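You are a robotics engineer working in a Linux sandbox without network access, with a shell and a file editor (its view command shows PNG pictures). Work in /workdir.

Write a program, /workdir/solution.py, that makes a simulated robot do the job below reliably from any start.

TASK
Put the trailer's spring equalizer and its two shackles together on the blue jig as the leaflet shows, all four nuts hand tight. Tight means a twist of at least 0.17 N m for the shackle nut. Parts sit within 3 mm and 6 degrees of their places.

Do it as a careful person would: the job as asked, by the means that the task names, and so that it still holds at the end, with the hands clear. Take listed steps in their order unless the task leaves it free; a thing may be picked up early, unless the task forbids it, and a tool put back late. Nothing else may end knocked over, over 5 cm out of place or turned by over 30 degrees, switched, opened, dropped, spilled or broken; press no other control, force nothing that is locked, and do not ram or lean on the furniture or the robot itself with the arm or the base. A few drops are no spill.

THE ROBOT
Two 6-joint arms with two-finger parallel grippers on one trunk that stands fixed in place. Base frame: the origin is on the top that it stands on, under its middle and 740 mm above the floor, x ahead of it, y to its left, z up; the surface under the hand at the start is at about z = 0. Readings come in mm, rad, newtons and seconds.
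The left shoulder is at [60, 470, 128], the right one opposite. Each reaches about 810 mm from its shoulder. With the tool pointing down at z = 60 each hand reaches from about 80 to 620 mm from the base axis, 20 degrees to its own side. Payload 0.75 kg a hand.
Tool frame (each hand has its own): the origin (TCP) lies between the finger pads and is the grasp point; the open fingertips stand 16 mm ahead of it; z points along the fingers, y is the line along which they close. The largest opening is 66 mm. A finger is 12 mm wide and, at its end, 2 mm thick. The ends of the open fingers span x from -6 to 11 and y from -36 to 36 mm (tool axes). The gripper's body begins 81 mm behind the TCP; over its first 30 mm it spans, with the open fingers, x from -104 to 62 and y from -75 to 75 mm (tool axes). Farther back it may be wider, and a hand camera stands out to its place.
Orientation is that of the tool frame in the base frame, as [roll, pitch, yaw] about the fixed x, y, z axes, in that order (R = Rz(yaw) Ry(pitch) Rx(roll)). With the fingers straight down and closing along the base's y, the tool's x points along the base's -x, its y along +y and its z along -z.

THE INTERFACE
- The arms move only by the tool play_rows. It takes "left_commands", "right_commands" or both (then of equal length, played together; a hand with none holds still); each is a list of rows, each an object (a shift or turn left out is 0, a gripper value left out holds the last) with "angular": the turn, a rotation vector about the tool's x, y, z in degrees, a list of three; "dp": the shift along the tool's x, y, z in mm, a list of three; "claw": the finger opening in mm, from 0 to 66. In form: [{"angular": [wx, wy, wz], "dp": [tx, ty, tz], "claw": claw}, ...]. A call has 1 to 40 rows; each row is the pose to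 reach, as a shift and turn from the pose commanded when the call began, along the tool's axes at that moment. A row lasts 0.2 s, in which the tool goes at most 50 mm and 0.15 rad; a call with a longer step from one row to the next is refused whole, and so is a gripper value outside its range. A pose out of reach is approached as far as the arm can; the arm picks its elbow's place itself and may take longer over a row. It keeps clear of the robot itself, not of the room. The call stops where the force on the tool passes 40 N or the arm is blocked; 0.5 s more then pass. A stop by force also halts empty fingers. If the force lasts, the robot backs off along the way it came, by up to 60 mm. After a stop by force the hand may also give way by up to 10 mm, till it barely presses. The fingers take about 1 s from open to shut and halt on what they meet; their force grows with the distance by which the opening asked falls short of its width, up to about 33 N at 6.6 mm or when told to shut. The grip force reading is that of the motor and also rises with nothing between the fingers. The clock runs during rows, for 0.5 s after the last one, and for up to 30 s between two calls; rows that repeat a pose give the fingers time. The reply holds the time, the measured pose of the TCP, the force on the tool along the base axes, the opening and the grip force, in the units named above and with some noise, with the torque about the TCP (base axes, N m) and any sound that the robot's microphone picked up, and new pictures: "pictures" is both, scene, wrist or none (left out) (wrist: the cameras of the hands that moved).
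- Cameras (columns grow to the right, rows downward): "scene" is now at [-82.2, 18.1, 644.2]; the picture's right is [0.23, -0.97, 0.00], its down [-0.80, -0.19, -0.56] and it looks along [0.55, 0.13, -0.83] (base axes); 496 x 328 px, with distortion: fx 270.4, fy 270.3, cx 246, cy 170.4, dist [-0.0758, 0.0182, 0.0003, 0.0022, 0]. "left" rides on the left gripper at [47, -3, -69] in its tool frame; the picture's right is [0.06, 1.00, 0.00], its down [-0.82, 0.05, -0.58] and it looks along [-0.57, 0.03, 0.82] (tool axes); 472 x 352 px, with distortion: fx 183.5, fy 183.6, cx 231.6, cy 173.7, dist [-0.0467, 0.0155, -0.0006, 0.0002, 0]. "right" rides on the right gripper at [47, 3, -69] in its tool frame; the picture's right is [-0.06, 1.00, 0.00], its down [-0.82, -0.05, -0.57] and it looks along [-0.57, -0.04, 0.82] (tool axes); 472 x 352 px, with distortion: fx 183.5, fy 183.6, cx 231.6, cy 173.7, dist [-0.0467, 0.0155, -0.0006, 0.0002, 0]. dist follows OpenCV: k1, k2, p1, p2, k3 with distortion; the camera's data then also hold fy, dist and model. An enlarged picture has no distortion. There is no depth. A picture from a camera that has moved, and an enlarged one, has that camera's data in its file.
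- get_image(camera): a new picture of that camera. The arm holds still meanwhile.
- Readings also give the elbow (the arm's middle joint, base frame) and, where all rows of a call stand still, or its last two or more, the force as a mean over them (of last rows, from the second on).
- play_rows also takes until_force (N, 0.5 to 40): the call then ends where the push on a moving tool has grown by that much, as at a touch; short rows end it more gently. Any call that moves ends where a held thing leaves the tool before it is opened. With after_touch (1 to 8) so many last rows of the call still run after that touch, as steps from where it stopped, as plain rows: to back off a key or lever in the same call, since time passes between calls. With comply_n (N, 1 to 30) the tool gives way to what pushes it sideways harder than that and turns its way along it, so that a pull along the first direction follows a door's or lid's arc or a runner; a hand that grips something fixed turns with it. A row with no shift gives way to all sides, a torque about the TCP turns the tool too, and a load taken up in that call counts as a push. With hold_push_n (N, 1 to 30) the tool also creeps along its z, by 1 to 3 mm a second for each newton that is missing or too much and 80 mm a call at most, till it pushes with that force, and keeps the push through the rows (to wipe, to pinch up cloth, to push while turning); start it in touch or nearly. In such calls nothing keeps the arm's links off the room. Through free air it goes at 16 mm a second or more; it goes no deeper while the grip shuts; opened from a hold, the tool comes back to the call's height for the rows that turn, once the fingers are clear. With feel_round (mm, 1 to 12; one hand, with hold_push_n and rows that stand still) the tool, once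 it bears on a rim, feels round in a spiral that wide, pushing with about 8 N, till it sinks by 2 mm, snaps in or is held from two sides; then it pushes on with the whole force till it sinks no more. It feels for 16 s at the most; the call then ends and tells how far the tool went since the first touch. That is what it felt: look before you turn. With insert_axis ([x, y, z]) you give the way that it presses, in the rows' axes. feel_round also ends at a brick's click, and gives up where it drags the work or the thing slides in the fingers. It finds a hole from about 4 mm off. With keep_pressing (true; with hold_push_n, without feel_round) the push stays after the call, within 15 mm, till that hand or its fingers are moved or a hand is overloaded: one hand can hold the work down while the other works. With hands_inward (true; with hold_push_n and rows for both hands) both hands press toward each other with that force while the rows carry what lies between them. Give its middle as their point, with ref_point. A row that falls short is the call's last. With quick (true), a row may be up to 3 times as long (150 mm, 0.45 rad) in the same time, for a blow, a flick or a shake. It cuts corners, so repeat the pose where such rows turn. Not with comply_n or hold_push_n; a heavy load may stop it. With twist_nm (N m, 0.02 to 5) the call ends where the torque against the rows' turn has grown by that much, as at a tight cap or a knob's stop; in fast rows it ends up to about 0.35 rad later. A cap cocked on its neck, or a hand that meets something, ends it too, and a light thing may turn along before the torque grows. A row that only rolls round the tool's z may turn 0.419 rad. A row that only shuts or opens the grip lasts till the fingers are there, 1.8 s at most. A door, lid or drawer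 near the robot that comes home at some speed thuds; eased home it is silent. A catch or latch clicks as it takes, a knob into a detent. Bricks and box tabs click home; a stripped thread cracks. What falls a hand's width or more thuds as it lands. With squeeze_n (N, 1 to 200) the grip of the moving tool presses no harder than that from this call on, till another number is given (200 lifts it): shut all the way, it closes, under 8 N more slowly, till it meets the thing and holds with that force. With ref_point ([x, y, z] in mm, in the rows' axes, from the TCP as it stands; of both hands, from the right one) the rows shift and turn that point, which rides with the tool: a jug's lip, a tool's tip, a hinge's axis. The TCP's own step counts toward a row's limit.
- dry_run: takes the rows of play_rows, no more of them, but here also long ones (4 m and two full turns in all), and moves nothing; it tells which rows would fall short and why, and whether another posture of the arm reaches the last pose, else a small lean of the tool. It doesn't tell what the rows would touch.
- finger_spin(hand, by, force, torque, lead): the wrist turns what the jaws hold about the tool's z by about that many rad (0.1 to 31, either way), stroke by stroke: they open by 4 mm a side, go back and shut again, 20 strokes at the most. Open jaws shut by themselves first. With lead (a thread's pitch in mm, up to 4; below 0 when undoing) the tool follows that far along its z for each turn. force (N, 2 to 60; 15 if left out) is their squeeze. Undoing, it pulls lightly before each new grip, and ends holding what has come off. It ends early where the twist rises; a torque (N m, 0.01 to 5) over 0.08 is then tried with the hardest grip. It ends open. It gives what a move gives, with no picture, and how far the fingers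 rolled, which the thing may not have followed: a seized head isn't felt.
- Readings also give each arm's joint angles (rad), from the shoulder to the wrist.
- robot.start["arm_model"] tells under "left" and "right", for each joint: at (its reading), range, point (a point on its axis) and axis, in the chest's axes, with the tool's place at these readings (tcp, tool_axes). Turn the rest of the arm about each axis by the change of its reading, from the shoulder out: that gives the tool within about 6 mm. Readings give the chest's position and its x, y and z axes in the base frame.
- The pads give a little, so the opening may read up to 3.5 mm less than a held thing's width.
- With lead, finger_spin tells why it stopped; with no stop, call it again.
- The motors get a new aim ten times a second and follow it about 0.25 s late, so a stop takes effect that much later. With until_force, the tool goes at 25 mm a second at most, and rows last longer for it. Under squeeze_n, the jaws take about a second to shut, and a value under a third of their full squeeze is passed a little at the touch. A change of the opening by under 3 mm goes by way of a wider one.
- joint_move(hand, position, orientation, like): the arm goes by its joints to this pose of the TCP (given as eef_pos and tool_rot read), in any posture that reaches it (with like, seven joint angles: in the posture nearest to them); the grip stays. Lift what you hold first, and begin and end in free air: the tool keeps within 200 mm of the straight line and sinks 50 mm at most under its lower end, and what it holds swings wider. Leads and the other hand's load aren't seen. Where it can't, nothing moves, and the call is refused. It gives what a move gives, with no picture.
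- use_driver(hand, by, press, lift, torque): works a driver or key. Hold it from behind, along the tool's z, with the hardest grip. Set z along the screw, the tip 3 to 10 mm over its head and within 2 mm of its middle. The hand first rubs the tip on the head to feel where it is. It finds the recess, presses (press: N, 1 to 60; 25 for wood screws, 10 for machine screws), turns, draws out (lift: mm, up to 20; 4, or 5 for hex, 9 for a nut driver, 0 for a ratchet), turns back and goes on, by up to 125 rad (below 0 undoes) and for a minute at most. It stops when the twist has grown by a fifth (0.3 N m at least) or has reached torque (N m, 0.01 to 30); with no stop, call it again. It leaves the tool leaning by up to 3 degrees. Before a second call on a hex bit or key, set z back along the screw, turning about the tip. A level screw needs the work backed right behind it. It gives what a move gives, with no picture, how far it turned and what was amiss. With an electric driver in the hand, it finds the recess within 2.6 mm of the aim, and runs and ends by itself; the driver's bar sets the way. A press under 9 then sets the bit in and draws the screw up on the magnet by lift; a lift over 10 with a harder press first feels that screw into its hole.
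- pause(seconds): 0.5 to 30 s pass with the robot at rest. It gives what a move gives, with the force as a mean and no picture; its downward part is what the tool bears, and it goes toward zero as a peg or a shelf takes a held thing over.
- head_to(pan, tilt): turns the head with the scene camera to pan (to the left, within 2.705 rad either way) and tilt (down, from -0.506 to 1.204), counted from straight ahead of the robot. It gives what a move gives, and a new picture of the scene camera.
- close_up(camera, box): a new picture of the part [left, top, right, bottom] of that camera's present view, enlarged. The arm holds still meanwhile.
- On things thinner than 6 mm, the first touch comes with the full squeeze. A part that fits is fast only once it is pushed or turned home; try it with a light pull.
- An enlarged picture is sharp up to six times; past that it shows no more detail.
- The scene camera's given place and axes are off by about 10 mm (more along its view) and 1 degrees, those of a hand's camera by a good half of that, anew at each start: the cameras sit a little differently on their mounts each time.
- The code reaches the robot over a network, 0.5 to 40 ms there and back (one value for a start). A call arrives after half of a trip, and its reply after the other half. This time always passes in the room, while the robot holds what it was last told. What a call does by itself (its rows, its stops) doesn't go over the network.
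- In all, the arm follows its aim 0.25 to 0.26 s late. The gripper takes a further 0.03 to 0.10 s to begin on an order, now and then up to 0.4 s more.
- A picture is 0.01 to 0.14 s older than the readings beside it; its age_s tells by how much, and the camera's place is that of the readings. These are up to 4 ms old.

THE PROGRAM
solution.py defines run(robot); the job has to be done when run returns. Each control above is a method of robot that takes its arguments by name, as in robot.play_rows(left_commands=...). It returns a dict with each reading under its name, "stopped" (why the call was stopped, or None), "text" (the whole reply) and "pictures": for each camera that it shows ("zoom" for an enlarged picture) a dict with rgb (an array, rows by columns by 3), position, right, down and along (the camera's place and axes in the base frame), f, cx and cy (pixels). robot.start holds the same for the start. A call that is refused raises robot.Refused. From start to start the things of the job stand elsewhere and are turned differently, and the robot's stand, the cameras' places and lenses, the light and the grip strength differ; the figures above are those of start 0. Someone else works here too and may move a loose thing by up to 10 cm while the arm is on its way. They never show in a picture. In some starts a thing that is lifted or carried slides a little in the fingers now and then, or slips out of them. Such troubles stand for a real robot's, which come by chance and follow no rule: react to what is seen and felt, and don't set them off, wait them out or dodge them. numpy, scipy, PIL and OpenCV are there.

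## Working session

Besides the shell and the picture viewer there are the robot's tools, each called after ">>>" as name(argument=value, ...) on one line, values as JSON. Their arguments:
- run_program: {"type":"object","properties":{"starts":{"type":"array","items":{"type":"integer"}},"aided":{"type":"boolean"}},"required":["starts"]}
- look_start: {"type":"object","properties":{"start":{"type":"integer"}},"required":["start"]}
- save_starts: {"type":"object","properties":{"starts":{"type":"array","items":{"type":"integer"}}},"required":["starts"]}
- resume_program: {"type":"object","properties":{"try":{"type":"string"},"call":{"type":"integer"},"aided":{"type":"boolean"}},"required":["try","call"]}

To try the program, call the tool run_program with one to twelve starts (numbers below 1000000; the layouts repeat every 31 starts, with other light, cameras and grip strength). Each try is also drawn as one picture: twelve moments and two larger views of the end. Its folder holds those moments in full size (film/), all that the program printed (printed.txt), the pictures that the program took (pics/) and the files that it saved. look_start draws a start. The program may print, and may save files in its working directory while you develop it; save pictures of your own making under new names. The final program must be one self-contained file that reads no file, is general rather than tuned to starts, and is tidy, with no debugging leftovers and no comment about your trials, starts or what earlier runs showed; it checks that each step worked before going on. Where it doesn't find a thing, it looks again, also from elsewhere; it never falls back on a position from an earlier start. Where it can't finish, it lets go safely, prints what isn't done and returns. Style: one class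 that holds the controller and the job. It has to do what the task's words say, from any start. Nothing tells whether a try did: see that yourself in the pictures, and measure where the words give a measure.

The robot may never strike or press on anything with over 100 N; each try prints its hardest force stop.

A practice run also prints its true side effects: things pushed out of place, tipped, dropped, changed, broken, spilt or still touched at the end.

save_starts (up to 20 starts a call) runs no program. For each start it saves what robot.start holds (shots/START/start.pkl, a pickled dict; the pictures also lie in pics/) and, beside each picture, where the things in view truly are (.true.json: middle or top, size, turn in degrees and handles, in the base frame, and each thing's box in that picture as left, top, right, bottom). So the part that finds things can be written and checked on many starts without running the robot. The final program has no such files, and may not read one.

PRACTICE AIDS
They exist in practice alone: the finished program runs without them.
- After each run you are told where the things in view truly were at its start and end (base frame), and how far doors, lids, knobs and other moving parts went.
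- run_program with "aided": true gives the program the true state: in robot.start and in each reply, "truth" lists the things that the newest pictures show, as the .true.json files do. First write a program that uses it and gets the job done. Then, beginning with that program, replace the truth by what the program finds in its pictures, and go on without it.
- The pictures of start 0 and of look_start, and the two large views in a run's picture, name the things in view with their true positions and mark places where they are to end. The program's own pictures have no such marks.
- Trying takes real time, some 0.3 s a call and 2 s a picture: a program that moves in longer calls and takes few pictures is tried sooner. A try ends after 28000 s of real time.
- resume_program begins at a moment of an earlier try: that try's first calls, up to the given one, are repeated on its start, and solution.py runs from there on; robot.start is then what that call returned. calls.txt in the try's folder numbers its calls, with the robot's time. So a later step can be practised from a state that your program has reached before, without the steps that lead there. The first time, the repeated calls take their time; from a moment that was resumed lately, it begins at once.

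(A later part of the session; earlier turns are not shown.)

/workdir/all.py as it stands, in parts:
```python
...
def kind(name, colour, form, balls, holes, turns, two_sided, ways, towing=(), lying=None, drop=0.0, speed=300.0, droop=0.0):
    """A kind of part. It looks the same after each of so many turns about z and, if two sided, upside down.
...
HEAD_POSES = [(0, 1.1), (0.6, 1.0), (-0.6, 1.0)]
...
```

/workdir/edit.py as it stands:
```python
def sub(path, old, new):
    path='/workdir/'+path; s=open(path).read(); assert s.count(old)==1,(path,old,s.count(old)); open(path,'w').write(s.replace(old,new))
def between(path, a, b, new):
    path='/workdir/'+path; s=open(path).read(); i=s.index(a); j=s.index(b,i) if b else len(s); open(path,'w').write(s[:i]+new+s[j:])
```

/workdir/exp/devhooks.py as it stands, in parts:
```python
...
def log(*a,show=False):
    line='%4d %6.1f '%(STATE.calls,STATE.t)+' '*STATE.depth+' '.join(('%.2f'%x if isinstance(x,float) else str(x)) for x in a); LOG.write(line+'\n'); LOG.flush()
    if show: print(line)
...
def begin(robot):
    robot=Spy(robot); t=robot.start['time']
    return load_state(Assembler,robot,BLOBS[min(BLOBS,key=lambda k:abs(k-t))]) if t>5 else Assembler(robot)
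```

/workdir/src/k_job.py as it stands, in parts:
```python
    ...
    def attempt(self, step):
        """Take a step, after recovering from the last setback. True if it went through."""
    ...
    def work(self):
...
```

```bash
cd /workdir && cat src/i_handle.py
```

```text
    # ------------------------------------------------------------ choosing grips

    def effort(self, arm, part, tools, lift, opening):
        """How awkward it is to come down from lift (mm) to each of some tool frames; endless if impossible."""
        low, high = motors_for(arm, tools), motors_for(arm, pose(None, Z * lift) @ tools)
        possible = within_limits(low) & within_limits(high) & (tools[:, 2, 2] < -0.55)
        costs = np.full(len(tools), np.inf)
        if possible.any():
            room = clearance(self.obstacles(part), tools[possible], hand_balls(round(opening))) + 4 * (arm.held is part)
            margin = leeway(arm, low[possible], opening)
            costs[possible] = np.where((room > 2) & (margin > -2), 12 / np.maximum(room, 2) + np.maximum(0, 6 - margin), np.inf)
        for failed in arm.letdowns:
            unlike = 3 - np.sum(tools[:, :3, :3] * failed[:3, :3], axis=(1, 2))
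            costs += 2.5 * np.exp(-4 * unlike) * (norm(tools[:, :3, 3] - failed[:3, 3], axis=1) < 30)
        roll, stretch = abs(low[:, 5]), np.interp(easy_bend(part) - high[:, 2], [-0.2, 0.02, 0.6], [0, 0.9, 19])
        return (costs + stretch + 3 * np.maximum(0, 0.5 - low[:, 4])
                + 0.15 * roll + 3 * np.maximum(0, roll - 2.4) + 40 * tools[:, 2, 1] ** 2)

    def landing(self, arm, part, seat, grip_frame, width):
        """The easiest frame in which a part that is held like this comes to a seat, and the effort."""
        drop, spins = part.kind.drop * seat.final, part.kind is NUT and seat.final
        most_lean = 3.5 if seat.final and part.kind.shape.high[2] > 10 else 8
        for lean in np.arange(0, most_lean, 1.5) if spins or arm.held is part else [0]:
            goals = leaning(arm, seat.frame, lean) @ part.kind.symmetries
            costs = self.effort(arm, part, pose(None, Z * drop) @ goals @ grip_frame, seat.entry - drop + 12, width + 10)
            if np.isfinite(costs).any():
                break
        wound_up = 3 * motors_for(arm, goals @ grip_frame)[:, 5] * spins
        return goals[np.argmin(costs + wound_up)], costs.min() + lean

    def takings(self, part, frame, ways=None):
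        """For each hand and grip that can take the part from a frame: the easiest of the part's likenesses."""
        starts, options = frame @ part.kind.symmetries, []
        for arm, grip in product(self.arms, part.kind.grips if ways is None else ways):
            opening, costs = grip.opening, self.effort(arm, part, starts @ grip.frame, 45, grip.opening)
            if costs.min() > 4:
                snug = self.effort(arm, part, starts @ grip.frame, 45, grip.width + 8) + 3
                opening, costs = (grip.width + 8, snug) if snug.min() < costs.min() else (opening, costs)
            if np.isfinite(costs).any():
                options.append(Record(part=part, arm=arm, grip=grip, opening=opening, start=starts[costs.argmin()],
                                      cost=costs.min() + grip.cost))
        return sorted(options, key=lambda option: option.cost)

    def plan(self, takings, seat):
        """The easiest way to bring a part to a seat with one of these takings; its seat is None if there is none."""
        best = Record(cost=np.inf, seat=None)
        for taking in takings:
            if taking.cost < best.cost and (taking.grip.final or not seat.final):
                cost = taking.cost + self.landing(taking.arm, taking.part, seat, taking.grip.frame, taking.grip.width)[1]
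                if cost < best.cost:
                    best = Record(**{**vars(taking), "cost": cost, "seat": seat})
        return best

    def free_spots(self, part, seat):
        """Frames in which a part can stand level and free, those on its way to the seat and near both arms first."""
        sort = part.kind
        yaws = np.arange(0, 360 if sort is EQUALIZER else 180 if len(sort.feet) > 1 else 1, 30)
        frames = np.array([pose(turn(Z * yaw * DEG), (x, y, 0)) for yaw in yaws
                           for x in range(-330, 100, 20) for y in range(-400, 401, 25)])
        soles = (sort.feet[:, None] + 20 * np.c_[circle(8), np.zeros(8)]).reshape(-1, 3)
        levels = level(np.einsum("nij,kj->nki", frames[:, :3, :3], soles) + frames[:, None, :3, 3])
        frames[:, 2, 3] = levels[:, 0] - sort.shape.low[2]
        frames = frames[(np.ptp(levels, axis=1) == 0) & (levels[:, 0] <= BOARD_TOP)]
        room, spots = clearance(self.obstacles(part)[1:], frames, sort.balls), frames[:, :3, 3]
        reach = np.max([norm(spots - arm.base[:3, 3], axis=1) for arm in self.arms], axis=0)
        detour = norm(spots - part.frame[:3, 3], axis=1) + norm(spots - seat.frame[:3, 3], axis=1)
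        cramped = np.maximum(0, 190 - norm(spots - self.base[:3, 3], axis=1))
        ranks = np.where(room > 14, 0.3 * detour + np.maximum(reach, 540) - 6 * room + cramped, np.inf)
        while np.isfinite(ranks).any():
            frame = frames[ranks.argmin()]
            yield frame
            ranks[(norm(spots - frame[:3, 3], axis=1) < 55) & (frames[:, :3, 0] @ frame[:3, 0] > 0.99)] = np.inf

    def plan_stopover(self, takings, seat):
        """The easiest way to stand a part upright where a hand can take it on to the seat."""
        part, best = takings[0].part, Record(cost=np.inf, seat=None)
        helps_anyway = abs(part.frame[2, 2]) < 0.99 or takings[0].arm.held is part
        for count, frame in enumerate(self.free_spots(part, seat)):
            plan = self.plan(takings, Record(frame=frame, entry=10, final=False))
            if plan.cost < best.cost:
                plan.cost += min(self.plan(self.takings(part, frame), seat).cost, 40 if helps_anyway else np.inf)
                best = min(best, plan, key=lambda option: option.cost)
            if best.cost < count + 2:
                break
        return best

    def choose(self, seats, takings):
        """The next move, given the takings of each part: straight to the hardest of the seats, else to a stopover."""
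        takings = sorted(filter(None, takings), key=lambda options: options[0].cost)
        direct = [min([self.plan(options, seat) for options in takings or [[]]], key=lambda plan: plan.cost) for seat in seats]
        easy = [plan for plan in direct if plan.cost < 9]
        if easy:
            return max(easy, key=lambda plan: plan.cost)
        best = min(direct, key=lambda plan: plan.cost)
        for options in takings:
            stopover = self.plan_stopover(options, best.seat or seats[0])
            if stopover.cost < best.cost:
                return stopover
        return best

    # ------------------------------------------------------------ taking

    def screens(self, part):
        """The parts that may hide some of this one."""
        return [(other.kind.shape, other.frame, 0.5) for other in self.parts
                if other is not part and norm(other.frame[:3, 3] - part.frame[:3, 3]) < 170]

    def measure(self, view, part, spread, leeway, reach=2.0, guesses=(np.eye(4),)):
        """Fit a part that is not in a hand to a view, near where it is believed to be (spread in the jig's axes)."""
        anchor = pose(None, part.frame[:3, 3])
        local = seen_from(Record(**{**vars(view), "screens": view.screens + self.screens(part)}), anchor)
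        found = search([local], [(part.kind.shape, pose(part.frame))], guesses, spread, leeway, reach)
        found.frame = anchor @ found.frame @ pose(part.frame)
        return found

    def measure_held(self, arm):
        """See how the part sits in the fingers, where it may have slid, swung or rolled. False if that doesn't show."""
        part = arm.held
        if abs(arm.width - part.width) > 4:
            raise RuntimeError(f"the {part.kind.name} slipped out of the fingers")
        part.frame = tool_of(arm) @ arm.in_hand
        view = self.look(arm, apply(part.frame, box_corners(part.kind.shape)), 8)
        view.screens += self.screens(part)
        pinch = pose(None, PINCH)
        views, members = [seen_from(view, view.tool @ pinch)], [(part.kind.shape, inv(pinch) @ arm.in_hand)]
        found = search(views, members, [pose(turn(Y * swing)) for swing in (0, -0.15, 0.15, -0.3, 0.3)],
                       (3, 0.5, 3, 0.04, 0.12, 0.03), 6, 2, enough=0.65)
        if found.score < 0.52:
            rolls = np.linspace(-1, 1, 11) if part.kind is LINK else [0]
            guesses = [pose(turn(Y * swing) @ turn(arm.in_hand[:3, 2] * roll), Z * slid)
                       for swing in np.linspace(-0.8, 0.8, 9) for roll in rolls for slid in (0, 6)]
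            other = search(views, members, guesses, (3, 0.5, 3, 0.1, 0.12, 0.1), 6, 3, enough=0.7)
            found = other if other.score > 0.57 and other.count > 60 else found
        if found.score > 0.45:
            arm.in_hand = pinch @ found.frame @ inv(pinch) @ arm.in_hand
        part.frame = view.tool @ arm.in_hand
        return found.score > 0.45

    def clear_above(self, arm, tool, width):
        """The posture for a tool frame, raised till the hand has room there."""
        heights = tool[2, 3] + np.arange(0, 120, 10)
        postures = np.array([raised(arm, tool, height) for height in heights])
        room = clearance(self.obstacles(arm.held), tool_of(arm, postures), self.moving_balls(arm, width))
        return postures[np.argmax(np.minimum(room, 14))]

    def locate(self, arm, part):
        """See with a hand's camera just where a part is; at a step of the ground, also how high and how it leans."""
        form = part.kind.shape
        view = self.look(arm, apply(part.frame, box_corners(form)), 12)
        found = self.measure(view, part, (8, 8, 4, 0.02, 0.02, 0.1), 12, 3)
        if slope(form, part.frame).any() or found.score < 0.55:
            guesses = [pose(turn(Z * yaw), Z * z) for yaw in (0, -0.3, 0.3) for z in (0, -9, 9)]
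            loose = self.measure(view, part, (8, 8, 4, 0.15, 0.15, 0.2), 12, 3, guesses)
            up = loose.frame[:3, 2] * np.sign(loose.frame[2, 2])
            if angle_between(up, Z) * form.radius < 3:
                loose.frame = pose(align(up, Z) @ loose.frame[:3, :3], loose.frame[:3, 3])
            found = loose if loose.score > found.score + 0.03 else found
        if found.score < 0.45 or found.count < 30:
            self.empty_places.append(part.frame[:3, 3])
            raise RuntimeError(f"the {part.kind.name} is not where it was")
        part.frame = found.frame

    def take_hold(self, plan):
        """Look at a part and grip it. False if it lies so differently that the grip has to be chosen anew."""
        arm, part, way = plan.arm, plan.part, plan.grip
        part.frame = plan.start
        tool = arm.sought = part.frame @ way.frame
        above = top_of(part) - apply(tool, PINCH)[2] + 12
        lookout = backed(tool @ pose(None, -15 * X), above + 20 + 15 * tool[2, 0])
        self.travel(arm, self.clear_above(arm, lookout, WIDE_OPEN), WIDE_OPEN)
        self.locate(arm, part)
        tool, snug = part.frame @ way.frame, plan.opening - way.width < 15
        if norm(gap(tool, arm.sought) * np.repeat([1, 120], 3)) > 20:
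            return False
        self.glide(arm, [raised(arm, backed(tool, above + extra), 0) for extra in (18, 0)], 130, plan.opening)
        self.settle(arm, backed(tool, above - 6), [PINCH], 5, 0.8 if snug else 3.0)
        self.straight(arm, backed(tool, 3.5))
        self.settle(arm, tool, [PINCH], 2, 1.0, 0 if snug else 3)
        self.lower(arm, tool_of(arm)[2, 3] - tool[2, 3], 3)
        self.grip(arm, 0)
        if abs(arm.width - way.width + 1) > 3:
            raise RuntimeError(f"the fingers missed the {part.kind.name}")
        arm.held, arm.in_hand, part.width = part, inv(way.frame), arm.width
        arm.taken_at, arm.mishaps = tool, 0
        arm.sag[1] += part.kind.droop
        return True

    def tip_up(self, arm):
        """Roll the held link up over the edge on which it lies, as far as there is room. True if it then stands."""
        link, frames = arm.held, [arm.held.frame]
        step = turn(turn_vector(align(link.frame[:3, 2], Z)) / 16)
        for _ in range(16):
            foot, _ = sunk(LINK.shape, frames[-1])
            frame = pose(step, foot) @ shifted(frames[-1], -foot)
            frame = shifted(frame, Z * sunk(LINK.shape, frame)[1])
            tool = frame @ inv(arm.in_hand)
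            if not within_limits(motors_for(arm, tool)) or clearance(self.obstacles(link), tool, hand_balls(26)) < 2:
                break
            frames.append(frame)
        self.glide(arm, motors_for(arm, np.array(frames) @ inv(arm.in_hand)), 250, free=False)
        heads = level(apply(frames[-1], ball_grid((-42, -24, 24, 42), (-9, 9), [0], 0)[:, :3]))
        return self.measure_held(arm) and link.frame[2, 2] > np.cos(12 * DEG) and np.ptp(heads) == 0

    def fetch(self, plan):
        """Take a part and bring it to the plan's seat. A lying link is stood up first: lifted flat, it would roll."""
        arm, part = plan.arm, plan.part
        if not self.take_hold(plan):
            return None
        awkward = part.kind is LINK and part.frame[2, 2] < 0.5
        if awkward and self.tip_up(arm):
            return self.release(arm, pose(align(part.frame[:3, 2], Z) @ part.frame[:3, :3], part.frame[:3, 3]))
        self.glide(arm, [raised(arm, tool_of(arm), tool_of(arm)[2, 3] + 40)], 70)
        if not self.measure_held(arm) and awkward:
            return self.lay_back(arm)
        return self.deliver(arm, plan.seat)

    def plan_tow(self, part):
        """A towing grip, with motions just over the ground after which the part can be gripped properly."""
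        best = Record(cost=np.inf, moves=None)
        takings, obstacles = self.takings(part, part.frame, part.kind.towing), self.obstacles(part)[1:]
        pivot = pose(None, apply(part.frame, part.kind.shape.middle))
        lift, yaws = (8, [0]) if part.kind is EQUALIZER else (30, (0, -1.2, 1.2, -2.4, 2.4))
        for length, yaw, direction in product((45, 90, 135), yaws, circle(16)) if takings else ():
            step, toil = np.r_[length * direction, 0, 0, 0, yaw], length / 60 + abs(yaw) / 2
            moves = np.array([nudged(shifted(pivot, Z * lift), share * step) for share in np.linspace(0.1, 1, 10)]) @ inv(pivot)
            down = shifted(moves[-1], Z * sunk(part.kind.shape, moves[-1] @ part.frame)[1])
            room = clearance(obstacles, np.r_[moves[2:], [down]] @ part.frame, part.kind.balls).min()
            if room < 0 or takings[0].cost + toil + 5 > best.cost:
                continue
            toil += 2 * min([after.cost for after in self.takings(part, down @ part.frame)], default=np.inf)
            toil += 10 / (room + 2) + 2 * slope(part.kind.shape, down @ part.frame).any()
            for taking in takings:
                tools = moves @ taking.start @ taking.grip.frame
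                if taking.cost + toil < best.cost and np.isfinite(self.effort(taking.arm, part, tools, 10, taking.opening)).all():
                    best = Record(**{**vars(taking), "cost": taking.cost + toil, "moves": np.r_[moves, [down]]})
        return best

    def tow(self, plan):
        """Draw a part out of a corner where the hand has no room for a proper grip."""
        if self.take_hold(plan):
            self.glide(plan.arm, motors_for(plan.arm, plan.moves @ tool_of(plan.arm)), 60, free=False)
            self.release(plan.arm, plan.moves[-1] @ plan.part.frame)
            self.surveyed = False

    # ------------------------------------------------------------ putting

    def approach(self, arm, goal, tolerance, hover=6.0):
        """Bring the held part over a frame, so that the shoulder alone can lower it there."""
        tool, feet = goal @ inv(arm.in_hand), apply(arm.in_hand, arm.held.kind.feet)
        target = motors_for(arm, tool)
        if not within_limits(target, RESERVE) or norm(gap(tool_of(arm), tool)[3:]) > 12 * DEG:
            raise RuntimeError(f"the {arm.held.kind.name} has shifted in the fingers")
        lift = np.eye(6)[1] / point_rates(arm, target, feet)[:, 2, 1].mean()
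        height = self.heights_over(arm, goal).min()
        if height > 15:
            self.glide(arm, [target + lift * (hover + 14), target + lift * (hover + 1)], 70)
        else:
            self.glide(arm, [arm.angles + lift * max(0, hover + 4 - height), target + lift * hover], 40)
        return self.settle(arm, tool, feet, hover, tolerance)

    @staticmethod
    def heights_over(arm, goal):
        """How far each foot of the held part is over its place in a frame."""
        feet = arm.held.kind.feet
        return (apply(tool_of(arm) @ arm.in_hand, feet) - apply(goal, feet))[:, 2]

    def slip_over(self, arm, rim, tolerance, offsets):
        """Lower the held part past a rim that it meets in this frame; while it lands on top, try the next offset."""
        weight = 500 * arm.held.kind.droop
        for offset in offsets:
            self.approach(arm, shifted(rim, np.r_[offset, 0]), tolerance)
            self.lower(arm, self.heights_over(arm, rim).mean() + 7, 5 + weight, enough=3)
            self.measure_held(arm)
            if self.heights_over(arm, rim).max() < -2.5:
                return True
        return False

    def release(self, arm, frame):
        """Let go of the held part, which is then in this frame, and lift the fingers over everything near."""
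        part = arm.held
        arm.sag[1] -= part.kind.droop / 2
        self.grip(arm, arm.width + (9 if part.kind is EQUALIZER else 12))
        arm.sag[1] -= part.kind.droop / 2
        arm.held, part.frame = None, frame
        top = max(top_of(other) for other in self.parts if norm(other.frame[:3, 3] - frame[:3, 3]) < 170)
        self.straight(arm, shifted(tool_of(arm), Z * max(top + 18 - apply(tool_of(arm), PINCH)[2], 10)), free=False)

    def sight_seat(self, arm, goal, entry):
        """Carry the held part over its seat and see where that is: the motion by which the goal is to be corrected."""
        part = arm.held
        tool = shifted(goal, Z * (entry + 28)) @ inv(arm.in_hand)
        self.travel(arm, self.clear_above(arm, shifted(tool, -25 * unit(tool[:3, 0] * [1, 1, 0])), arm.width))
        self.measure_held(arm)
        feet = apply(goal, part.kind.feet)
        view = self.look(arm, np.r_[feet, feet + Z * entry], 40)
        view.screens += [(p.kind.shape, p.frame, 1.0) for p in self.parts if p.seat or p is part]
        found = search([view], [(JIG, np.eye(4))], [np.eye(4)], (3, 3, 3, 0.005, 0.005, 0.005), 4, 2)
        correction = found.frame if found.score > 0.45 else np.eye(4)
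        for link in [p for p in self.parts if p.kind is LINK and p.seat and abs(p.frame[1, 3] - goal[1, 3]) < 10]:
            view = self.look(arm, feet + Z * entry, 22)
            found = self.measure(view, link, (2, 2, 0.7, 0.004, 0.004, 0.03), 3, 1.5)
            if found.score > 0.4:
                link.frame = found.frame
            elif found.count > 60 and arm.mishaps:
                link.seat = None
                raise RuntimeError("a link is not in its rings")
            correction = link.frame @ inv(link.seat.frame)
        return correction

    def put_down(self, arm, stopover):
        goal, _ = self.landing(arm, arm.held, stopover, inv(arm.in_hand), arm.width)
        self.travel(arm, self.clear_above(arm, shifted(goal, Z * 30) @ inv(arm.in_hand), arm.width))
        self.measure_held(arm)
        self.approach(arm, goal, 3.0, 4.0)
        self.lower(arm, self.heights_over(arm, goal).mean() + 3, 3, 2)
        self.release(arm, goal)

    def lay_back(self, arm):
        """Lay the held part down where it was taken, just as it hangs in the fingers."""
        frame = arm.taken_at @ arm.in_hand
        rise = Z * max(0, sunk(arm.held.kind.shape, frame)[1])
        arm.letdowns.append(arm.taken_at)
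        self.travel(arm, self.clear_above(arm, shifted(arm.taken_at, rise + 30 * Z), arm.width))
        self.straight(arm, shifted(arm.taken_at, rise), 40, free=False)
        self.release(arm, shifted(frame, rise))
        self.surveyed = False

    def put_on(self, arm, seat):
        part = arm.held
        aimed, _ = self.landing(arm, part, seat, inv(arm.in_hand), arm.width)
        arm.sought = aimed @ inv(arm.in_hand)
        correction = self.sight_seat(arm, aimed, seat.entry)
        goal, seat.seen = correction @ aimed, correction @ seat.frame
        offsets = np.r_[np.zeros((2, 2)), 1.5 * circle(4), 2.5 * circle(4, np.pi / 4)]
        if not self.slip_over(arm, shifted(goal, Z * seat.entry), 2.0 if part.kind is EQUALIZER else 0.8, offsets):
            raise RuntimeError(f"the {part.kind.name} does not go on")
        self.bring_home(arm, seat, goal)

    def ease_down(self, arm, goal):
        """Lower the held part to a frame, jiggling it where it catches. True if it gets there."""
        for _ in range(2):
            self.lower(arm, self.heights_over(arm, goal).mean(), 3, enough=3)
            if self.heights_over(arm, goal).mean() < 3:
                return True
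            self.jiggle(arm)
        return self.heights_over(arm, goal).mean() < 4

    def onto_bushings(self, arm, goal):
        """Work the equalizer over the bushings. False if it had better slide onto them by itself, from just above."""
        rim = shifted(goal, Z * 44)
        for lift_again in (True, True, False):
            if self.heights_over(arm, rim).min() < 2 and self.ease_down(arm, shifted(rim, -8 * Z)):
                return True
            if lift_again and arm.angles[2] > easy_bend(arm.held) - 0.1 and self.slip_over(arm, rim, 0.7, [(0, 0)]):
                return True
        if self.heights_over(arm, rim).min() < 2:
            self.approach(arm, rim, 2.0, 10)
        return False

    def bring_home(self, arm, seat, goal):
        """Take a part that has gone on down to its seat, let go of it and look at it."""
        part = arm.held
        if part.kind is NUT:
            self.tighten(arm, seat.seen)
        elif part.kind is not EQUALIZER or self.onto_bushings(arm, goal):
            self.straight(arm, shifted(goal, Z * part.kind.drop) @ inv(arm.in_hand), 40, free=False)
        if part.kind is STRAP:  # it may catch where the bolts' threads end
            self.ease_down(arm, goal)
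        self.release(arm, part.frame if part.kind is NUT else seat.seen)
        tool = tool_of(arm)
        self.glide(arm, [raised(arm, shifted(tool, -20 * unit(tool[:3, 0] * [1, 1, 0])), 0)], claw=WIDE_OPEN)
        self.check_seat(arm, part, seat)

    def check_seat(self, arm, part, seat):
        """Count a part as done if it is seen to sit on its seat. False if it is nowhere over that seat."""
        corners = apply(seat.seen, box_corners(part.kind.shape))
        view = self.look(arm, np.r_[corners, corners + Z * seat.entry / 3])
        guesses = [pose(turn(Z * yaw), Z * (seat.seen[2, 3] + rise - part.frame[2, 3]))
                   for rise in np.arange(0, seat.entry + 1, 5) for yaw in ((0, -0.35, 0.35) if part.kind is NUT else [0])]
        found = self.measure(view, part, (2, 2, 2, 0.03, 0.03, 0.05), 3, guesses=guesses)
        slack = 1.4 if part.tight else 1.0  # a nut hardly stands out from its washer, but it has been felt
        if found.score < 0.45 / slack:
            return False
        part.frame = found.frame
        aside, rise, angle = misfit(part, seat.seen)
        rise = (rise + misfit(part, seat.frame)[1]) / 2
        if max(aside / 4.5, abs(rise) / 2.8, angle / (4 * DEG)) < slack and (part.tight or part.kind is not NUT):
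            part.seat = seat
        return True
```

```bash
cd /workdir && cat src/j_nuts.py src/k_job.py src/z_run.py
```

```text
    # ------------------------------------------------------------ tightening

    def roll(self, arm, angle, **options):
        """Turn the wrist alone, clockwise as seen from above."""
        rows = int(abs(angle) / ROW_TURN) + 1
        return self.play(arm, np.linspace(arm.aim, arm.aim + angle * np.eye(6)[5], rows + 1)[1:], quick=True, **options)

    @staticmethod
    def wound_back(arm, nut):
        """The posture, as upright as reach allows, that has the fingers at a nut's flats and a whole stroke ahead."""
        flats = [pose(turn(Z * (heading(nut.frame[:, 0]) + k * np.pi / 3)) @ turn(Y * np.pi), nut.frame[:3, 3])
                 for k in range(6)]
        for lean in np.arange(0, 8, 0.5):
            postures = motors_for(arm, np.array([leaning(arm, flat, lean) for flat in flats]) @ pose(None, -NUT_IN_HAND))
            if within_limits(postures).any():
                return min(postures[within_limits(postures)], key=lambda posture: posture[5])
        raise RuntimeError("a bolt is out of reach")

    def regrip(self, arm, nut):
        """Take a nut on its bolt by its flats, clear of the washer, with the wrist wound back."""
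        for _ in range(4):
            for speed in (700, 40, 40, 40, 40):
                self.glide(arm, [self.wound_back(arm, nut)], speed)
                miss = apply(inv(tool_of(arm)), nut.frame[:3, 3]) - NUT_IN_HAND
                if (abs(miss) < [1.8, 3, 2.5]).all():
                    break
            self.grip(arm, 0)
            if abs(arm.width - nut.width) < 1.3:
                arm.held, arm.in_hand = nut, pose(turn(Y * np.pi), NUT_IN_HAND + miss * [1, 0, 1])
                return
            self.grip(arm, nut.width + 12)
            nut.frame = nudged(nut.frame, np.r_[0, 0, 0, Z * 15 * DEG])
        raise RuntimeError("the fingers did not get the flats of a nut")

    def twist(self, arm, idle):
        """Turn on in small steps. True once the nut holds the tightening twist, beyond what the idle wrist shows.

        It has to hold a good deal more, unless the fingers are too weak for that.
        """
        self.play(arm, [arm.angles - arm.sag])
        twists = [0.0]
        while arm.angles[5] < HIGHEST[5] and (len(twists) < 8 or np.mean(twists[-4:]) > 0.05):
            self.roll(arm, 0.05)
            if abs(arm.width - arm.held.width) > 2:
                raise RuntimeError("the fingers slipped on a nut")
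            twists.append(arm.torque - idle)
            prised_open = arm.width > arm.held.width + 0.5
            if np.mean(twists[-2:]) > TIGHT_TWIST + (0.03 if prised_open else 0.12):
                return True
        return False

    def tighten(self, arm, goal):
        """Run the held nut down its bolt in strokes of the wrist and twist it tight."""
        nut, idle = arm.held, [0.05]
        for _ in range(16):
            if nut.frame[2, 3] - goal[2, 3] > 7.5:
                self.lower(arm, 1.5, 3, enough=1.4)
            resists = self.roll(arm, HIGHEST[5] - 0.1 - arm.angles[5], twist_nm=0.15)
            if abs(arm.width - arm.held.width) > 2:
                raise RuntimeError("the fingers slipped on a nut")
            if not resists:
                idle.append(arm.torque)
            holds = resists and self.twist(arm, np.median(idle))
            self.measure_held(arm)
            if holds and nut.frame[2, 3] - goal[2, 3] < 2.5:
                nut.tight = True
                return
            if holds:
                self.roll(arm, LOWEST[5] - arm.angles[5])
                continue
            nut.frame[:3, 3] = *(nut.frame[:2, 3] + goal[:2, 3]) / 2, max(nut.frame[2, 3], goal[2, 3])
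            arm.held = None
            self.grip(arm, nut.width + 12)
            self.regrip(arm, nut)
        raise RuntimeError("a nut does not run down its bolt")

    # ------------------------------------------------------------ the job

    def free_seats(self, sort=None):
        return [seat for seat in self.seats if (sort is None or seat.kind is sort)
                and not any(part.seat is seat for part in self.parts)]

    def seat_under(self, part, margin=1.0):
        """The free seat onto which a part has come at least some of the way."""
        for seat in self.free_seats(part.kind):
            aside, rise, angle = misfit(part, seat.frame)
            if aside < 7 and -8 < rise < seat.entry + margin and angle < 25 * DEG:
                return seat
        return None

    def deliver(self, arm, seat=None):
        """Bring the held part to its seat or, if this grip won't do for that, to a place where it can be taken anew."""
        part = arm.held
        square = abs(arm.in_hand[2, 2]) > np.cos(5 * DEG) and (abs(arm.in_hand[:3, 3] - NUT_IN_HAND) < [3.5, 3, 6]).all()
        final = (square or part.kind is not NUT) and arm.mishaps < 2 and part.kind is self.free_seats()[0].kind
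        takings = [Record(part=part, arm=arm, cost=0.0, grip=Record(frame=inv(arm.in_hand), width=arm.width, final=final))]
        if seat is None or np.isinf(self.plan(takings, seat).cost):
            seat = self.choose(self.free_seats(part.kind), [takings]).seat
        if seat is None or arm.mishaps > 3:
            self.lay_back(arm)
        elif seat.final:
            self.put_on(arm, seat)
        else:
            self.put_down(arm, seat)

    def rework(self, part, seat):
        """Take another look at a part that is on its seat but not known to be right, and put it on again if need be."""
        arm = min(self.arms, key=lambda option: norm(option.base[:3, 3] - seat.frame[:3, 3]))
        self.travel(arm, self.clear_above(arm, vantage(arm, part.frame[:3, 3], 140, lean=15), WIDE_OPEN), WIDE_OPEN)
        if not self.check_seat(arm, part, seat):
            self.parts = [other for other in self.parts if other is not part]
            raise RuntimeError(f"the {part.kind.name} is not on its seat")
        if part.seat:
            return None
        threaded = misfit(part, seat.seen)[1] < seat.entry - 4
        if threaded and part.kind is NUT:
            tool = tool_of(arm, self.wound_back(arm, part))
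            self.travel(arm, self.clear_above(arm, shifted(tool, Z * 20), 45), 45)
            self.straight(arm, shifted(tool, Z * 3))
            self.regrip(arm, part)
            return self.bring_home(arm, seat, seat.seen)
        plan = self.plan(self.takings(part, part.frame), seat)
        if plan.seat is None:
            raise RuntimeError(f"the {part.kind.name} that does not sit right cannot be gripped")
        if not threaded:
            return self.fetch(plan)
        goal = max(seat.seen @ part.kind.symmetries, key=lambda frame: np.sum(frame[:3, :3] * plan.start[:3, :3]))
        return self.bring_home(plan.arm, seat, goal) if self.take_hold(plan) else None

    def prepare(self):
        """Find the jig and the loose parts and calibrate the arms, as far as that is due."""
        if not self.jig_found:
            self.withdraw()
            self.find_jig()
            self.survey()
        for arm in self.arms[::-1]:
            if not arm.calibrated:
                self.calibrate(arm)
                self.base = pose(self.base, np.mean([(a.base @ inv(a.shoulder))[:3, 3] for a in self.arms], axis=0))
                self.surveyed &= len(self.parts) == len(self.seats)
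        if not self.surveyed:
            self.survey()

    def advance(self):
        """Bring one part of the leaflet's next step nearer to its seat."""
        sort = self.free_seats()[0].kind
        for arm in self.arms:
            if arm.held:
                return self.deliver(arm)
        for part in self.parts:
            if part.kind is sort and not part.seat and self.seat_under(part):
                return self.rework(part, self.seat_under(part))
        self.prepare()
        for nut in [part for part in self.parts if part.kind is NUT is not sort and behind_jig(part)]:
            takings = self.takings(nut, nut.frame)
            plan = takings and self.plan_stopover(takings, self.free_seats(NUT)[0])
            if plan and plan.seat:
                return self.fetch(plan)
        loose = [part for part in self.parts if part.kind is sort and not part.seat]
        if not loose:
            raise RuntimeError(f"one {sort.name} is not to be found")
        takings = [self.takings(part, part.frame) for part in loose]
        plan = self.choose(self.free_seats(sort), takings)
        hardship = min(options[0].cost for options in takings if options) if plan.seat else np.inf
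        if hardship > 7:
            towing = min(map(self.plan_tow, loose), key=lambda option: option.cost)
            if towing.cost < hardship + 2:
                return self.tow(towing)
        if plan.seat is None:
            raise RuntimeError(f"no {sort.name} can be gripped")
        return self.fetch(plan)

    def recover(self):
        """After a setback: let go of what is lost, unknown or on its bolt, and lift the hand clear."""
        self.take_readings(self.robot.pause(seconds=1))
        self.surveyed = False
        for arm in self.arms:
            part = arm.held
            if part:
                part.frame = tool_of(arm) @ arm.in_hand
                lost = abs(arm.width - part.width) > 4
                seat = self.seat_under(part, 40 if lost else -4)
                arm.mishaps += 1
                if lost or seat or sunk(part.kind.shape, part.frame)[1] > -3:
                    self.release(arm, pose(part.frame, seat.seen[:3, 3]) if seat else part.frame)
            elif arm.shut:
                self.grip(arm, arm.width + 10)
            if not arm.parked:
                arm.letdowns.append(arm.sought)
                clear = self.clear_above(arm, shifted(tool_of(arm), Z * 15), arm.width)
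                self.straight(arm, tool_of(arm, clear), free=False)
            self.get_in_step(arm)
        self.upset = False

    def stand_back(self):
        for arm in self.arms:
            if arm.held:
                self.lay_back(arm)
        for arm in self.arms:
            self.park(arm)

    def attempt(self, step):
        """Take a step, after recovering from the last setback. True if it went through."""
        try:
            if self.upset:
                self.recover()
            step()
        except (RuntimeError, self.robot.Refused) as setback:
            print(f"Setback: {setback}.")
            self.upset = True
        return not self.upset

    def work(self):
        fewest, fruitless = len(self.seats), 0
        while self.free_seats() and fruitless < 16:
            self.attempt(self.advance)
            fruitless = 0 if len(self.free_seats()) < fewest else fruitless + 1
            fewest = min(fewest, len(self.free_seats()))
        if not any(self.attempt(self.stand_back) for _ in range(4)):
            print("Not done: the hands could not be drawn back.")
        if self.free_seats():
            print("Not done: still to be put on are", ", ".join(seat.kind.name for seat in self.free_seats()) + ".")
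        else:
            print("Done: the equalizer and both shackles are together, and all four nuts are tight.")


def run(robot):
    Assembler(robot).work()
```

```bash
cd /workdir && cat src/d_vision.py src/d_wsurvey.py
```

```text
# ---------------------------------------------------------------- matching shapes to pictures

PIXEL_ORIGIN = 0.5
TABLE_SIGHT = np.array([(-0.88, -0.62), (0.88, 0.43)])  # the corners of a panorama, as slopes


def camera_frame(picture):
    axes = np.array([picture[key] for key in ("right", "down", "along")]).T
    return pose(Rotation.from_matrix(axes).as_matrix(), picture["position"])


def make_view(picture):
    """An enlarged picture with its camera and its colour gradients."""
    rgb = np.asarray(picture["rgb"], np.float32)
    smooth = cv2.GaussianBlur(rgb, (0, 0), 0.8)
    gx, gy = (cv2.Sobel(smooth, cv2.CV_32F, dx, 1 - dx, scale=1 / 8) for dx in (1, 0))
    grain = np.percentile(norm(gx[::3, ::3], axis=2), 30)
    faint = 2.0 * grain + 0.025 * cv2.GaussianBlur(rgb.mean(2), (0, 0), 3) + 0.3
    return Record(rgb=smooth, gx=gx, gy=gy, faint=faint.astype(np.float32), frame=camera_frame(picture), f=picture["f"],
                  centre=np.array([picture["cx"], picture["cy"]]) - PIXEL_ORIGIN,
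                  size=np.array(rgb.shape[1::-1]), screens=[])


def stitch(pictures, f):
    """One picture out of enlarged ones of the same camera; later ones lie on top."""
    low, high = TABLE_SIGHT * f
    rgb = np.zeros((*np.round(high - low).astype(int)[::-1], 3), np.uint8)
    for picture in pictures:
        scale = f / picture["f"]
        shift = (PIXEL_ORIGIN - np.array([picture["cx"], picture["cy"]])) * scale - low - PIXEL_ORIGIN
        cv2.warpAffine(np.asarray(picture["rgb"], np.uint8), np.c_[scale * np.eye(2), shift], rgb.shape[1::-1], rgb,
                       cv2.INTER_LINEAR, cv2.BORDER_TRANSPARENT)
    return {**pictures[0], "rgb": rgb, "f": f, "cx": -low[0], "cy": -low[1]}


def project(view, points):
    local = (points - view.frame[:3, 3]) @ view.frame[:3, :3]
    return view.centre + view.f * local[..., :2] / np.maximum(local[..., 2:], 1.0)


def sight(view, pixels):
    """Unit rays through pixels."""
    flat = (np.asarray(pixels, float) - view.centre) / view.f
    return unit(flat @ view.frame[:3, :2].T + view.frame[:3, 2])


def on_level(view, pixels, height):
    rays = sight(view, pixels)
    return view.frame[:3, 3] + rays * (height - view.frame[2, 3]) / rays[..., 2:]


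def sample(image, pixels):
    """Values of an image at a table (rows, columns, 2) of places."""
    return cv2.remap(image, pixels.astype(np.float32), None, cv2.INTER_LINEAR)


def outline(view, form, frame, screens=(), spacing=3.0):
    """The edge points of a shape that show in a view: places, pixels and normals in the picture."""
    eye = apply(inv(frame), view.frame[:3, 3])
    towards = eye - form.edges[:, :3]
    front_a, front_b = (np.einsum("ij,ij->i", towards, form.edges[:, k:k + 3]) > 0 for k in (6, 9))
    edges = form.edges[(front_a != front_b) | (front_a & form.creased)]
    points = apply(frame, edges[:, :3])
    pixels = project(view, points)
    normals = unit(project(view, points + 0.1 * edges[:, 3:6] @ frame[:3, :3].T) - pixels) @ [[0, 1], [-1, 0]]
    keep = np.flatnonzero(((pixels > 3) & (pixels < view.size - 4)).all(1))
    cells = (pixels[keep] / spacing).astype(int)
    keep = keep[np.unique(cells[:, 0] * 4096 + cells[:, 1], return_index=True)[1]]
    keep = keep[~hidden(form, eye, edges[keep, :3], -0.12)]
    for other, other_frame, margin in screens:
        back = inv(other_frame)
        keep = keep[~hidden(other, apply(back, view.frame[:3, 3]), apply(back, points[keep]), margin)]
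    return points[keep], pixels[keep], normals[keep]


def edge_strength(view, pixels, normals):
    """Colour gradient across the normals (n, 2) at pixels (n, m, 2), and how sure an edge that is (0 to 1)."""
    normals = normals.astype(np.float32)
    across = sample(view.gx, pixels) * normals[:, :1, None] + sample(view.gy, pixels) * normals[:, 1:, None]
    power = np.einsum("ijk,ijk->ij", across, across)
    return np.sqrt(power), power / (power + sample(view.faint, pixels) ** 2 + 1e-6)


def edges_near(view, pixels, normals, reach, count=4):
    """The clearest edges along each normal: their distances in pixels and their weights."""
    steps = np.arange(-np.ceil(reach) - 1, np.ceil(reach) + 1.1)
    strength, sure = edge_strength(view, pixels[:, None] + normals[:, None] * steps[:, None], normals)
    before, here, after = strength[:, :-2], strength[:, 1:-1], strength[:, 2:]
    weight = np.where((here > before) & (here >= after), sure[:, 1:-1], 0)
    weight *= np.sqrt(here / (here.max(1, keepdims=True) + 1e-6))
    offset = steps[1:-1] + np.clip(0.5 * (after - before) / np.maximum(2 * here - before - after, 1e-6), -0.5, 0.5)
    best = np.argsort(-weight, axis=1)[:, :count]
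    return np.take_along_axis(offset, best, 1), np.take_along_axis(weight, best, 1)


def direction_maps(view):
    """Two images: how sure an edge each pixel is, times the cosine and sine of twice its direction."""
    if not hasattr(view, "directions"):
        xx, yy, xy = (np.einsum("ijk,ijk->ij", a, b) for a, b in
                      ((view.gx, view.gx), (view.gy, view.gy), (view.gx, view.gy)))
        view.directions = np.dstack([xx - yy, 2 * xy]) / (xx + yy + 2 * view.faint ** 2)[..., None]
    return view.directions


def edge_stencil(pixels, normals, size):
    """A small image whose product with the direction maps sums to the mean agreement of these edge points."""
    stencil = np.zeros((size[1], size[0], 2), np.float32)
    columns, rows = np.clip(np.round(pixels).astype(int), 0, np.subtract(size, 1)).T
    stencil[rows, columns] = np.c_[2 * normals[:, 0] ** 2 - 1, 2 * normals.prod(1)] / max(len(pixels), 12)
    return stencil


def slide(view, form, frame, reach, screens=(), blur=1.0):
    """Shift a shape across the view by up to reach (mm) to where it fits best: the frame and its score."""
    points, pixels, normals = outline(view, form, frame, screens)
    if len(points) < 12:
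        return frame, 0.0
    depth = 1 / np.mean(1 / ((points - view.frame[:3, 3]) @ view.frame[:3, 2]))
    span = int(min(reach * view.f / depth, 90)) + 1
    low, high = np.floor(pixels.min(0)).astype(int), np.ceil(pixels.max(0)).astype(int) + 1
    stencil = edge_stencil(pixels - low, normals, high - low)
    padded = cv2.copyMakeBorder(direction_maps(view), span, span, span, span, cv2.BORDER_CONSTANT)
    scores = cv2.matchTemplate(padded[low[1]:high[1] + 2 * span, low[0]:high[0] + 2 * span], stencil, cv2.TM_CCORR)
    _, score, _, where = cv2.minMaxLoc(cv2.GaussianBlur(scores, (0, 0), blur))
    return shifted(frame, view.frame[:3, :2] @ (np.array(where) - span) * depth / view.f), score


def fit(views, members, frame, spread, reach=2.0, expected=None, rounds=3):
    """Fit a rigid group of shapes, members = [(shape, its frame in the group)], to the edges in the views.

    The group is expected at a frame, within spread (six deviations, or their covariance). Edges are sought
    up to reach (mm) from the outline. The result holds the frame, what the pictures tell about it
    (information), the number of outline points in view and the share of them that lie on an edge.
    """
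    expected = frame if expected is None else expected
    prior = inv(spread) if np.ndim(spread) == 2 else np.diag(1 / np.square(spread))
    result = Record(frame=frame, information=np.zeros((6, 6)), count=0, score=0.0)
    for _ in range(rounds):
        found = []
        for view in views:
            for index, (form, local) in enumerate(members):
                others = [(f, frame @ l, 0.3) for k, (f, l) in enumerate(members) if k != index]
                points, pixels, normals = outline(view, form, frame @ local, view.screens + others)
                if len(points) == 0:
                    continue
                scale = view.f / ((points - view.frame[:3, 3]) @ view.frame[:3, 2])
                slope = np.c_[normals, -np.sum(normals * (pixels - view.centre), 1) / view.f]
                slope = slope @ view.frame[:3, :3].T * scale[:, None]
                span = np.clip(reach * np.median(scale), 2.5, 30)
                found.append((np.c_[slope, np.cross(points - frame[:3, 3], slope)],
                              *edges_near(view, pixels, normals, span), np.full(len(points), span),
                              np.maximum(0.6, 0.12 * scale)))
        if not found:
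            break
        slope, offset, weight, span, sharp = (np.concatenate(column) for column in zip(*found))
        pull, step = gap(frame, expected), np.zeros(6)
        for shrink in np.geomspace(0.5, 0.15, 8):
            width = np.maximum(span * shrink, sharp)
            miss = offset - (slope @ step)[:, None]
            belief = weight * np.exp(-0.5 * (miss / width[:, None]) ** 2)
            total = belief.sum(1) + 1e-9
            trust = total / (total + 0.25) / (3 * width) ** 2
            information = slope.T @ (slope * trust[:, None])
            step = np.linalg.solve(information + prior,
                                   slope.T @ (trust * (belief * offset).sum(1) / total) + prior @ pull)
        frame, reach = nudged(frame, step), reach * 0.45
        on_edge = (weight * np.exp(-0.5 * (miss / (1.7 * sharp[:, None])) ** 2)).max(1)
        result = Record(frame=frame, information=information, count=len(slope), score=float(on_edge.mean()))
    return result


def search(views, members, guesses, spread, leeway, reach, enough=0.8):
    """The best fit that starts from one of the guesses, each first slid by up to leeway (mm) in the first view."""
    best = None
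    for guess in guesses:
        form, local = members[0]
        moved, _ = slide(views[0], form, guess @ local, leeway, views[0].screens, blur=2.0)
        found = fit(views, members, moved @ inv(local), spread, reach, guess, rounds=3 + (reach > 2) + (reach > 5))
        if best is None or found.score > best.score:
            best = found
        if best.score > enough:
            break
    return best


def seen_from(view, frame):
    """The same view, reckoned in another frame."""
    back = inv(frame)
    return Record(**{**vars(view), "frame": back @ view.frame,
                     "screens": [(form, back @ place, margin) for form, place, margin in view.screens]})


def blue_plates(view):
    """Places and headings of the blue patches that are about as large as the jig."""
    red, green, blue = np.moveaxis(view.rgb + 5, 2, 0)
    blueness = np.log(blue * blue / (red * green))
    plates = []
    for level in np.percentile(blueness, 99) * np.array([0.7, 0.55, 0.85]):
        mask = cv2.morphologyEx((blueness > level).astype(np.uint8), cv2.MORPH_OPEN, np.ones((3, 3)))
        for contour in cv2.findContours(mask, cv2.RETR_EXTERNAL, cv2.CHAIN_APPROX_SIMPLE)[0]:
            middle, sides, angle = cv2.minAreaRect(on_level(view, contour[:, 0], PLATE_TOP)[:, :2].astype(np.float32))
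            misfit = abs(np.sort(sides) - (JIG.high - JIG.low)[:2]).max()
            if misfit < 50:
                plates.append((misfit, (*middle, 0), wrap((angle + 90 * (sides[0] > sides[1])) * DEG, np.pi)))
    return [plate[1:] for plate in sorted(plates)]


# ---------------------------------------------------------------- finding loose parts

LEAST_PATCH = {"grey": (7, 900), "yellow": (3, 180)}  # width and area, in pixels


def usual_colour(logs, region):
    """For each pixel, the median colour of a region round about it."""
    coarse = np.where(region[::8, ::8, None], logs[::8, ::8], np.median(logs[region][::7], axis=0) if region.any() else 0)
    smooth = cv2.medianBlur(np.clip((coarse - 2) * 70, 0, 255).astype(np.uint8), 41)
    return cv2.resize(smooth, logs.shape[1::-1]).astype(np.float32) / 70 + 2


def colour_masks(view, open_ground):
    """Which pixels show grey things, and which brass or bronze, judged against the board, the jig and the mat."""
    logs = np.log(cv2.GaussianBlur(view.rgb, (0, 0), 1) + 8)
    board, jig = (covered(view, [(form, np.eye(4))], 0) for form in (BOARD, JIG))
    grounds = [(board & ~jig, (-4.5, 0, 4.5)), (jig, (2.5, 0, -2.5)), (~board, (7, -11, 4))]
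    grey = open_ground
    for region, contrast in grounds:
        near = cv2.dilate(region.astype(np.uint8), np.ones((9, 9))) > 0
        grey = grey & (~near | ((logs - usual_colour(logs, region & open_ground)) @ np.float32(contrast) > 1))
    red, green, blue = np.moveaxis(logs - usual_colour(logs, grounds[0][0] & open_ground), 2, 0)
    return {"grey": grey & (red - blue < 0.1), "yellow": open_ground & (red - blue > 0.3) & (red - green > -0.12)}


def find_leaflet(view):
    """The frame of the leaflet: where the ground behind the board looks bright over its whole width."""
    places = ball_grid(range(172, 200, 4), range(-400, 401, 2), [0], 0)[:, :3].reshape(7, -1, 3)
    bright = np.log(np.median(sample(view.rgb, project(view, places))[..., 0], axis=0) + 30)
    sums = np.convolve(bright, np.ones(213), "same")
    return pose(None, places[0, sums.argmax()] * Y)


def silhouette(view, form, frame):
    """The pixels that a shape covers: a small mask and its top left corner in the view."""
    rims = [cv2.convexHull(project(view, apply(frame, body.edges[:, :3])).astype(np.float32)) for body in form.solids]
    corners = np.concatenate(rims)[:, 0].clip(-300, view.size + 300)
    low = np.floor(corners.min(0)).astype(int)
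    mask = np.zeros(np.ceil(corners.max(0) - low + 1).astype(int)[::-1], np.float32)
    for rim in rims:
        cv2.fillConvexPoly(mask, np.round((rim - low) * 8).astype(np.int32), 1, shift=3)
    return mask, low


def covered(view, things, margin):
    """The pixels that shapes cover, with a margin in pixels."""
    canvas = np.zeros(view.size[::-1], np.float32)
    for form, frame, *_ in things:
        mask, low = silhouette(view, form, frame)
        canvas += cv2.warpAffine(mask, np.c_[np.eye(2), low], canvas.shape[::-1], flags=cv2.INTER_NEAREST)
    return cv2.dilate(canvas, np.ones((2 * margin + 1,) * 2)) > 0


def rested(form, rotation, eye, middle):
    """The frame of a shape that is moved along the line from the eye through its middle till it lies on the ground."""
    ray, rim = (middle - eye) / (middle - eye)[2], (form.edges[::3, :3] - form.middle) @ rotation[:3, :3].T
    middle = eye + ray * (level(middle) - rim[:, 2].min() - eye[2])
    for _ in range(3):
        middle = middle + ray * (level(middle + 0.9 * rim) - (middle + rim)[:, 2]).max()
    return pose(rotation, middle - rotation[:3, :3] @ form.middle)


def slope(form, frame):
    """The level axis about which a shape at the edge of the board or the jig may lean; zero elsewhere."""
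    around = np.c_[circle(16), np.zeros(16)]
    places = apply(frame, form.middle) + around * form.radius
    heights = np.where(abs(places[:, 1]) < JIG.high[1], level(places), np.minimum(level(places), BOARD_TOP))
    return np.cross(unit(((heights - heights.mean()) @ around).round(3)), Z)


def overlap(view, form, frame, evidence, reach):
    """Shift a shape by up to reach (pixels) to where it agrees best with the evidence of colours and edges.

    Returns its middle there, that agreement, and the sum of the colour evidence that it covers with its area.
    """
    mask, low = silhouette(view, form, frame)
    _, pixels, normals = outline(view, form, frame, spacing=4)
    stencil = np.dstack([mask / (mask.sum() + 1), 5 * edge_stencil(pixels - low, normals, mask.shape[::-1])])
    window = cv2.warpAffine(evidence, np.c_[np.eye(2), reach - low], np.add(mask.shape[::-1], 2 * reach).tolist())
    _, agreement, _, (x, y) = cv2.minMaxLoc(cv2.matchTemplate(window, stencil, cv2.TM_CCORR))
    middle, total = apply(frame, form.middle), np.sum(mask * window[y:y + len(mask), x:x + mask.shape[1], 0])
    return on_level(view, project(view, middle) + (x, y) - reach, middle[2]), agreement, total, mask.sum() + 1


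def explain(view, sort, blob, evidence):
    """The pose in which a part of this kind fits a patch of its colour best, with its scores."""
    form, eye = sort.shape, view.frame[:3, 3]
    pixels = np.argwhere(blob)[:, ::-1]
    reach, options = int(min(np.ptp(pixels, axis=0).max() / 2, 130)), []
    for rotation in sort.rests:
        frame = rested(form, rotation, eye, on_level(view, pixels.mean(0), 20))
        middle, agreement, total, area = overlap(view, form, frame, evidence, reach)
        if total > 0.1 * area and agreement > 1.2:
            options.append((agreement, rested(form, rotation, eye, middle)))
    ranked = [frame for _, frame in sorted(options, key=lambda option: -option[0])]
    starts = [(frame, 0) for upright in (True, False) for frame in [f for f in ranked if (f[2, 2] > 0.5) == upright][:3]]
    starts += [(frame, rise / form.radius) for frame, _ in starts if slope(form, frame).any() for rise in (5, 10)]
    best = Record(merit=0.0)
    for frame, lean in starts:
        start = rested(form, turn(lean * slope(form, frame)) @ frame[:3, :3], eye, apply(frame, form.middle))
        local, tip = pose(start, -start[:3, :3] @ form.middle), 0.1 if lean else 0.004
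        guesses = [start @ inv(local) @ pose(turn(Z * yaw * DEG)) for yaw in ((0, -5, 5) if len(sort.feet) > 1 else [0])]
        found = search([view], [(form, local)], guesses, (4, 4, 0.5, tip, tip, 0.2), 5, 1 + form.radius / 14, enough=0.65)
        found.frame = found.frame @ local
        *_, total, area = overlap(view, form, found.frame, evidence, 0)
        found.merit = found.score + 0.5 * total / np.sqrt(area * np.clip(len(pixels), area, 2 * area)) - 0.05 * (lean > 0)
        best = max(best, found, key=lambda option: option.merit)
    best.kind = sort
    return best


def find_parts(view, sorts, table):
    """Whatever looks like a part of these kinds on the table. The view's screens are left out."""
    open_ground = covered(view, [table], 0) & ~covered(view, view.screens, 4)
    masks, found = colour_masks(view, open_ground), []
    background = open_ground & ~np.any(list(masks.values()), axis=0)
    directions = cv2.GaussianBlur(direction_maps(view), (0, 0), 2.5)
    for colour, mask in masks.items():
        left, candidates = mask.astype(np.uint8), [sort for sort in sorts if sort.colour == colour]
        thinnest, smallest = LEAST_PATCH[colour]
        while candidates:
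            left = cv2.morphologyEx(left, cv2.MORPH_OPEN, np.ones((thinnest, thinnest)))
            contours = cv2.findContours(cv2.morphologyEx(left, cv2.MORPH_CLOSE, np.ones((5, 5))),
                                        cv2.RETR_EXTERNAL, cv2.CHAIN_APPROX_SIMPLE)[0]
            largest = max(contours, key=cv2.contourArea, default=None)
            if largest is None or cv2.contourArea(largest) < smallest:
                break
            blob = cv2.drawContours(np.zeros_like(left), [largest], 0, 1, cv2.FILLED) > 0
            evidence = np.dstack([np.where(blob | (left > 0), 1, -1.0 * background).astype(np.float32), directions])
            options = [explain(view, sort, blob, evidence) for sort in candidates]
            part = max(options, key=lambda option: option.merit - 0.2 * (option.kind is STRAP))  # a link holds a strap's outline
            if part.merit > 0.7 and part.score > 0.45 and part.count > 25:
                found.append(part)
                view.screens = view.screens + [(part.kind.shape, part.frame, 0.5)]
                taken = covered(view, view.screens[-1:], 3)
                blob = taken if (taken & (left > 0)).any() else blob
            left[blob] = 0
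    return found
```

```bash
cd /workdir && cat > /tmp/e.py <<'EOF'
from edit import *
sub('src/k_job.py','except (RuntimeError, self.robot.Refused) as setback:','except (RuntimeError, ValueError, self.robot.Refused) as setback:')
EOF
PYTHONPATH=. python3 /tmp/e.py
cat > exp/full2.py <<'EOF'
def run(robot):
    a=begin(robot)
    try:
        a.attempt(a.prepare)
        old=a.parts; H=HEAD_POSES[:]; HEAD_POSES[:]=[]
        try: a.attempt(a.survey)
        except Exception: log(traceback.format_exc()[-500:],show=True); a.parts=old
        HEAD_POSES[:]=H
        log('HANDSURVEY',len(old),len(a.parts),[(p.kind.name[:2],int(min([norm(p.frame[:3,3]-q.frame[:3,3]) for q in old if q.kind is p.kind],default=-1))) for p in a.parts],show=True)
        a.work()
    except Exception: log(traceback.format_exc()[-500:],show=True)
    pickle.dump(a.robot.replies,open('replies.pkl','wb'))
EOF
python3 build.py exp/full2.py
```

```text
(no output)
```

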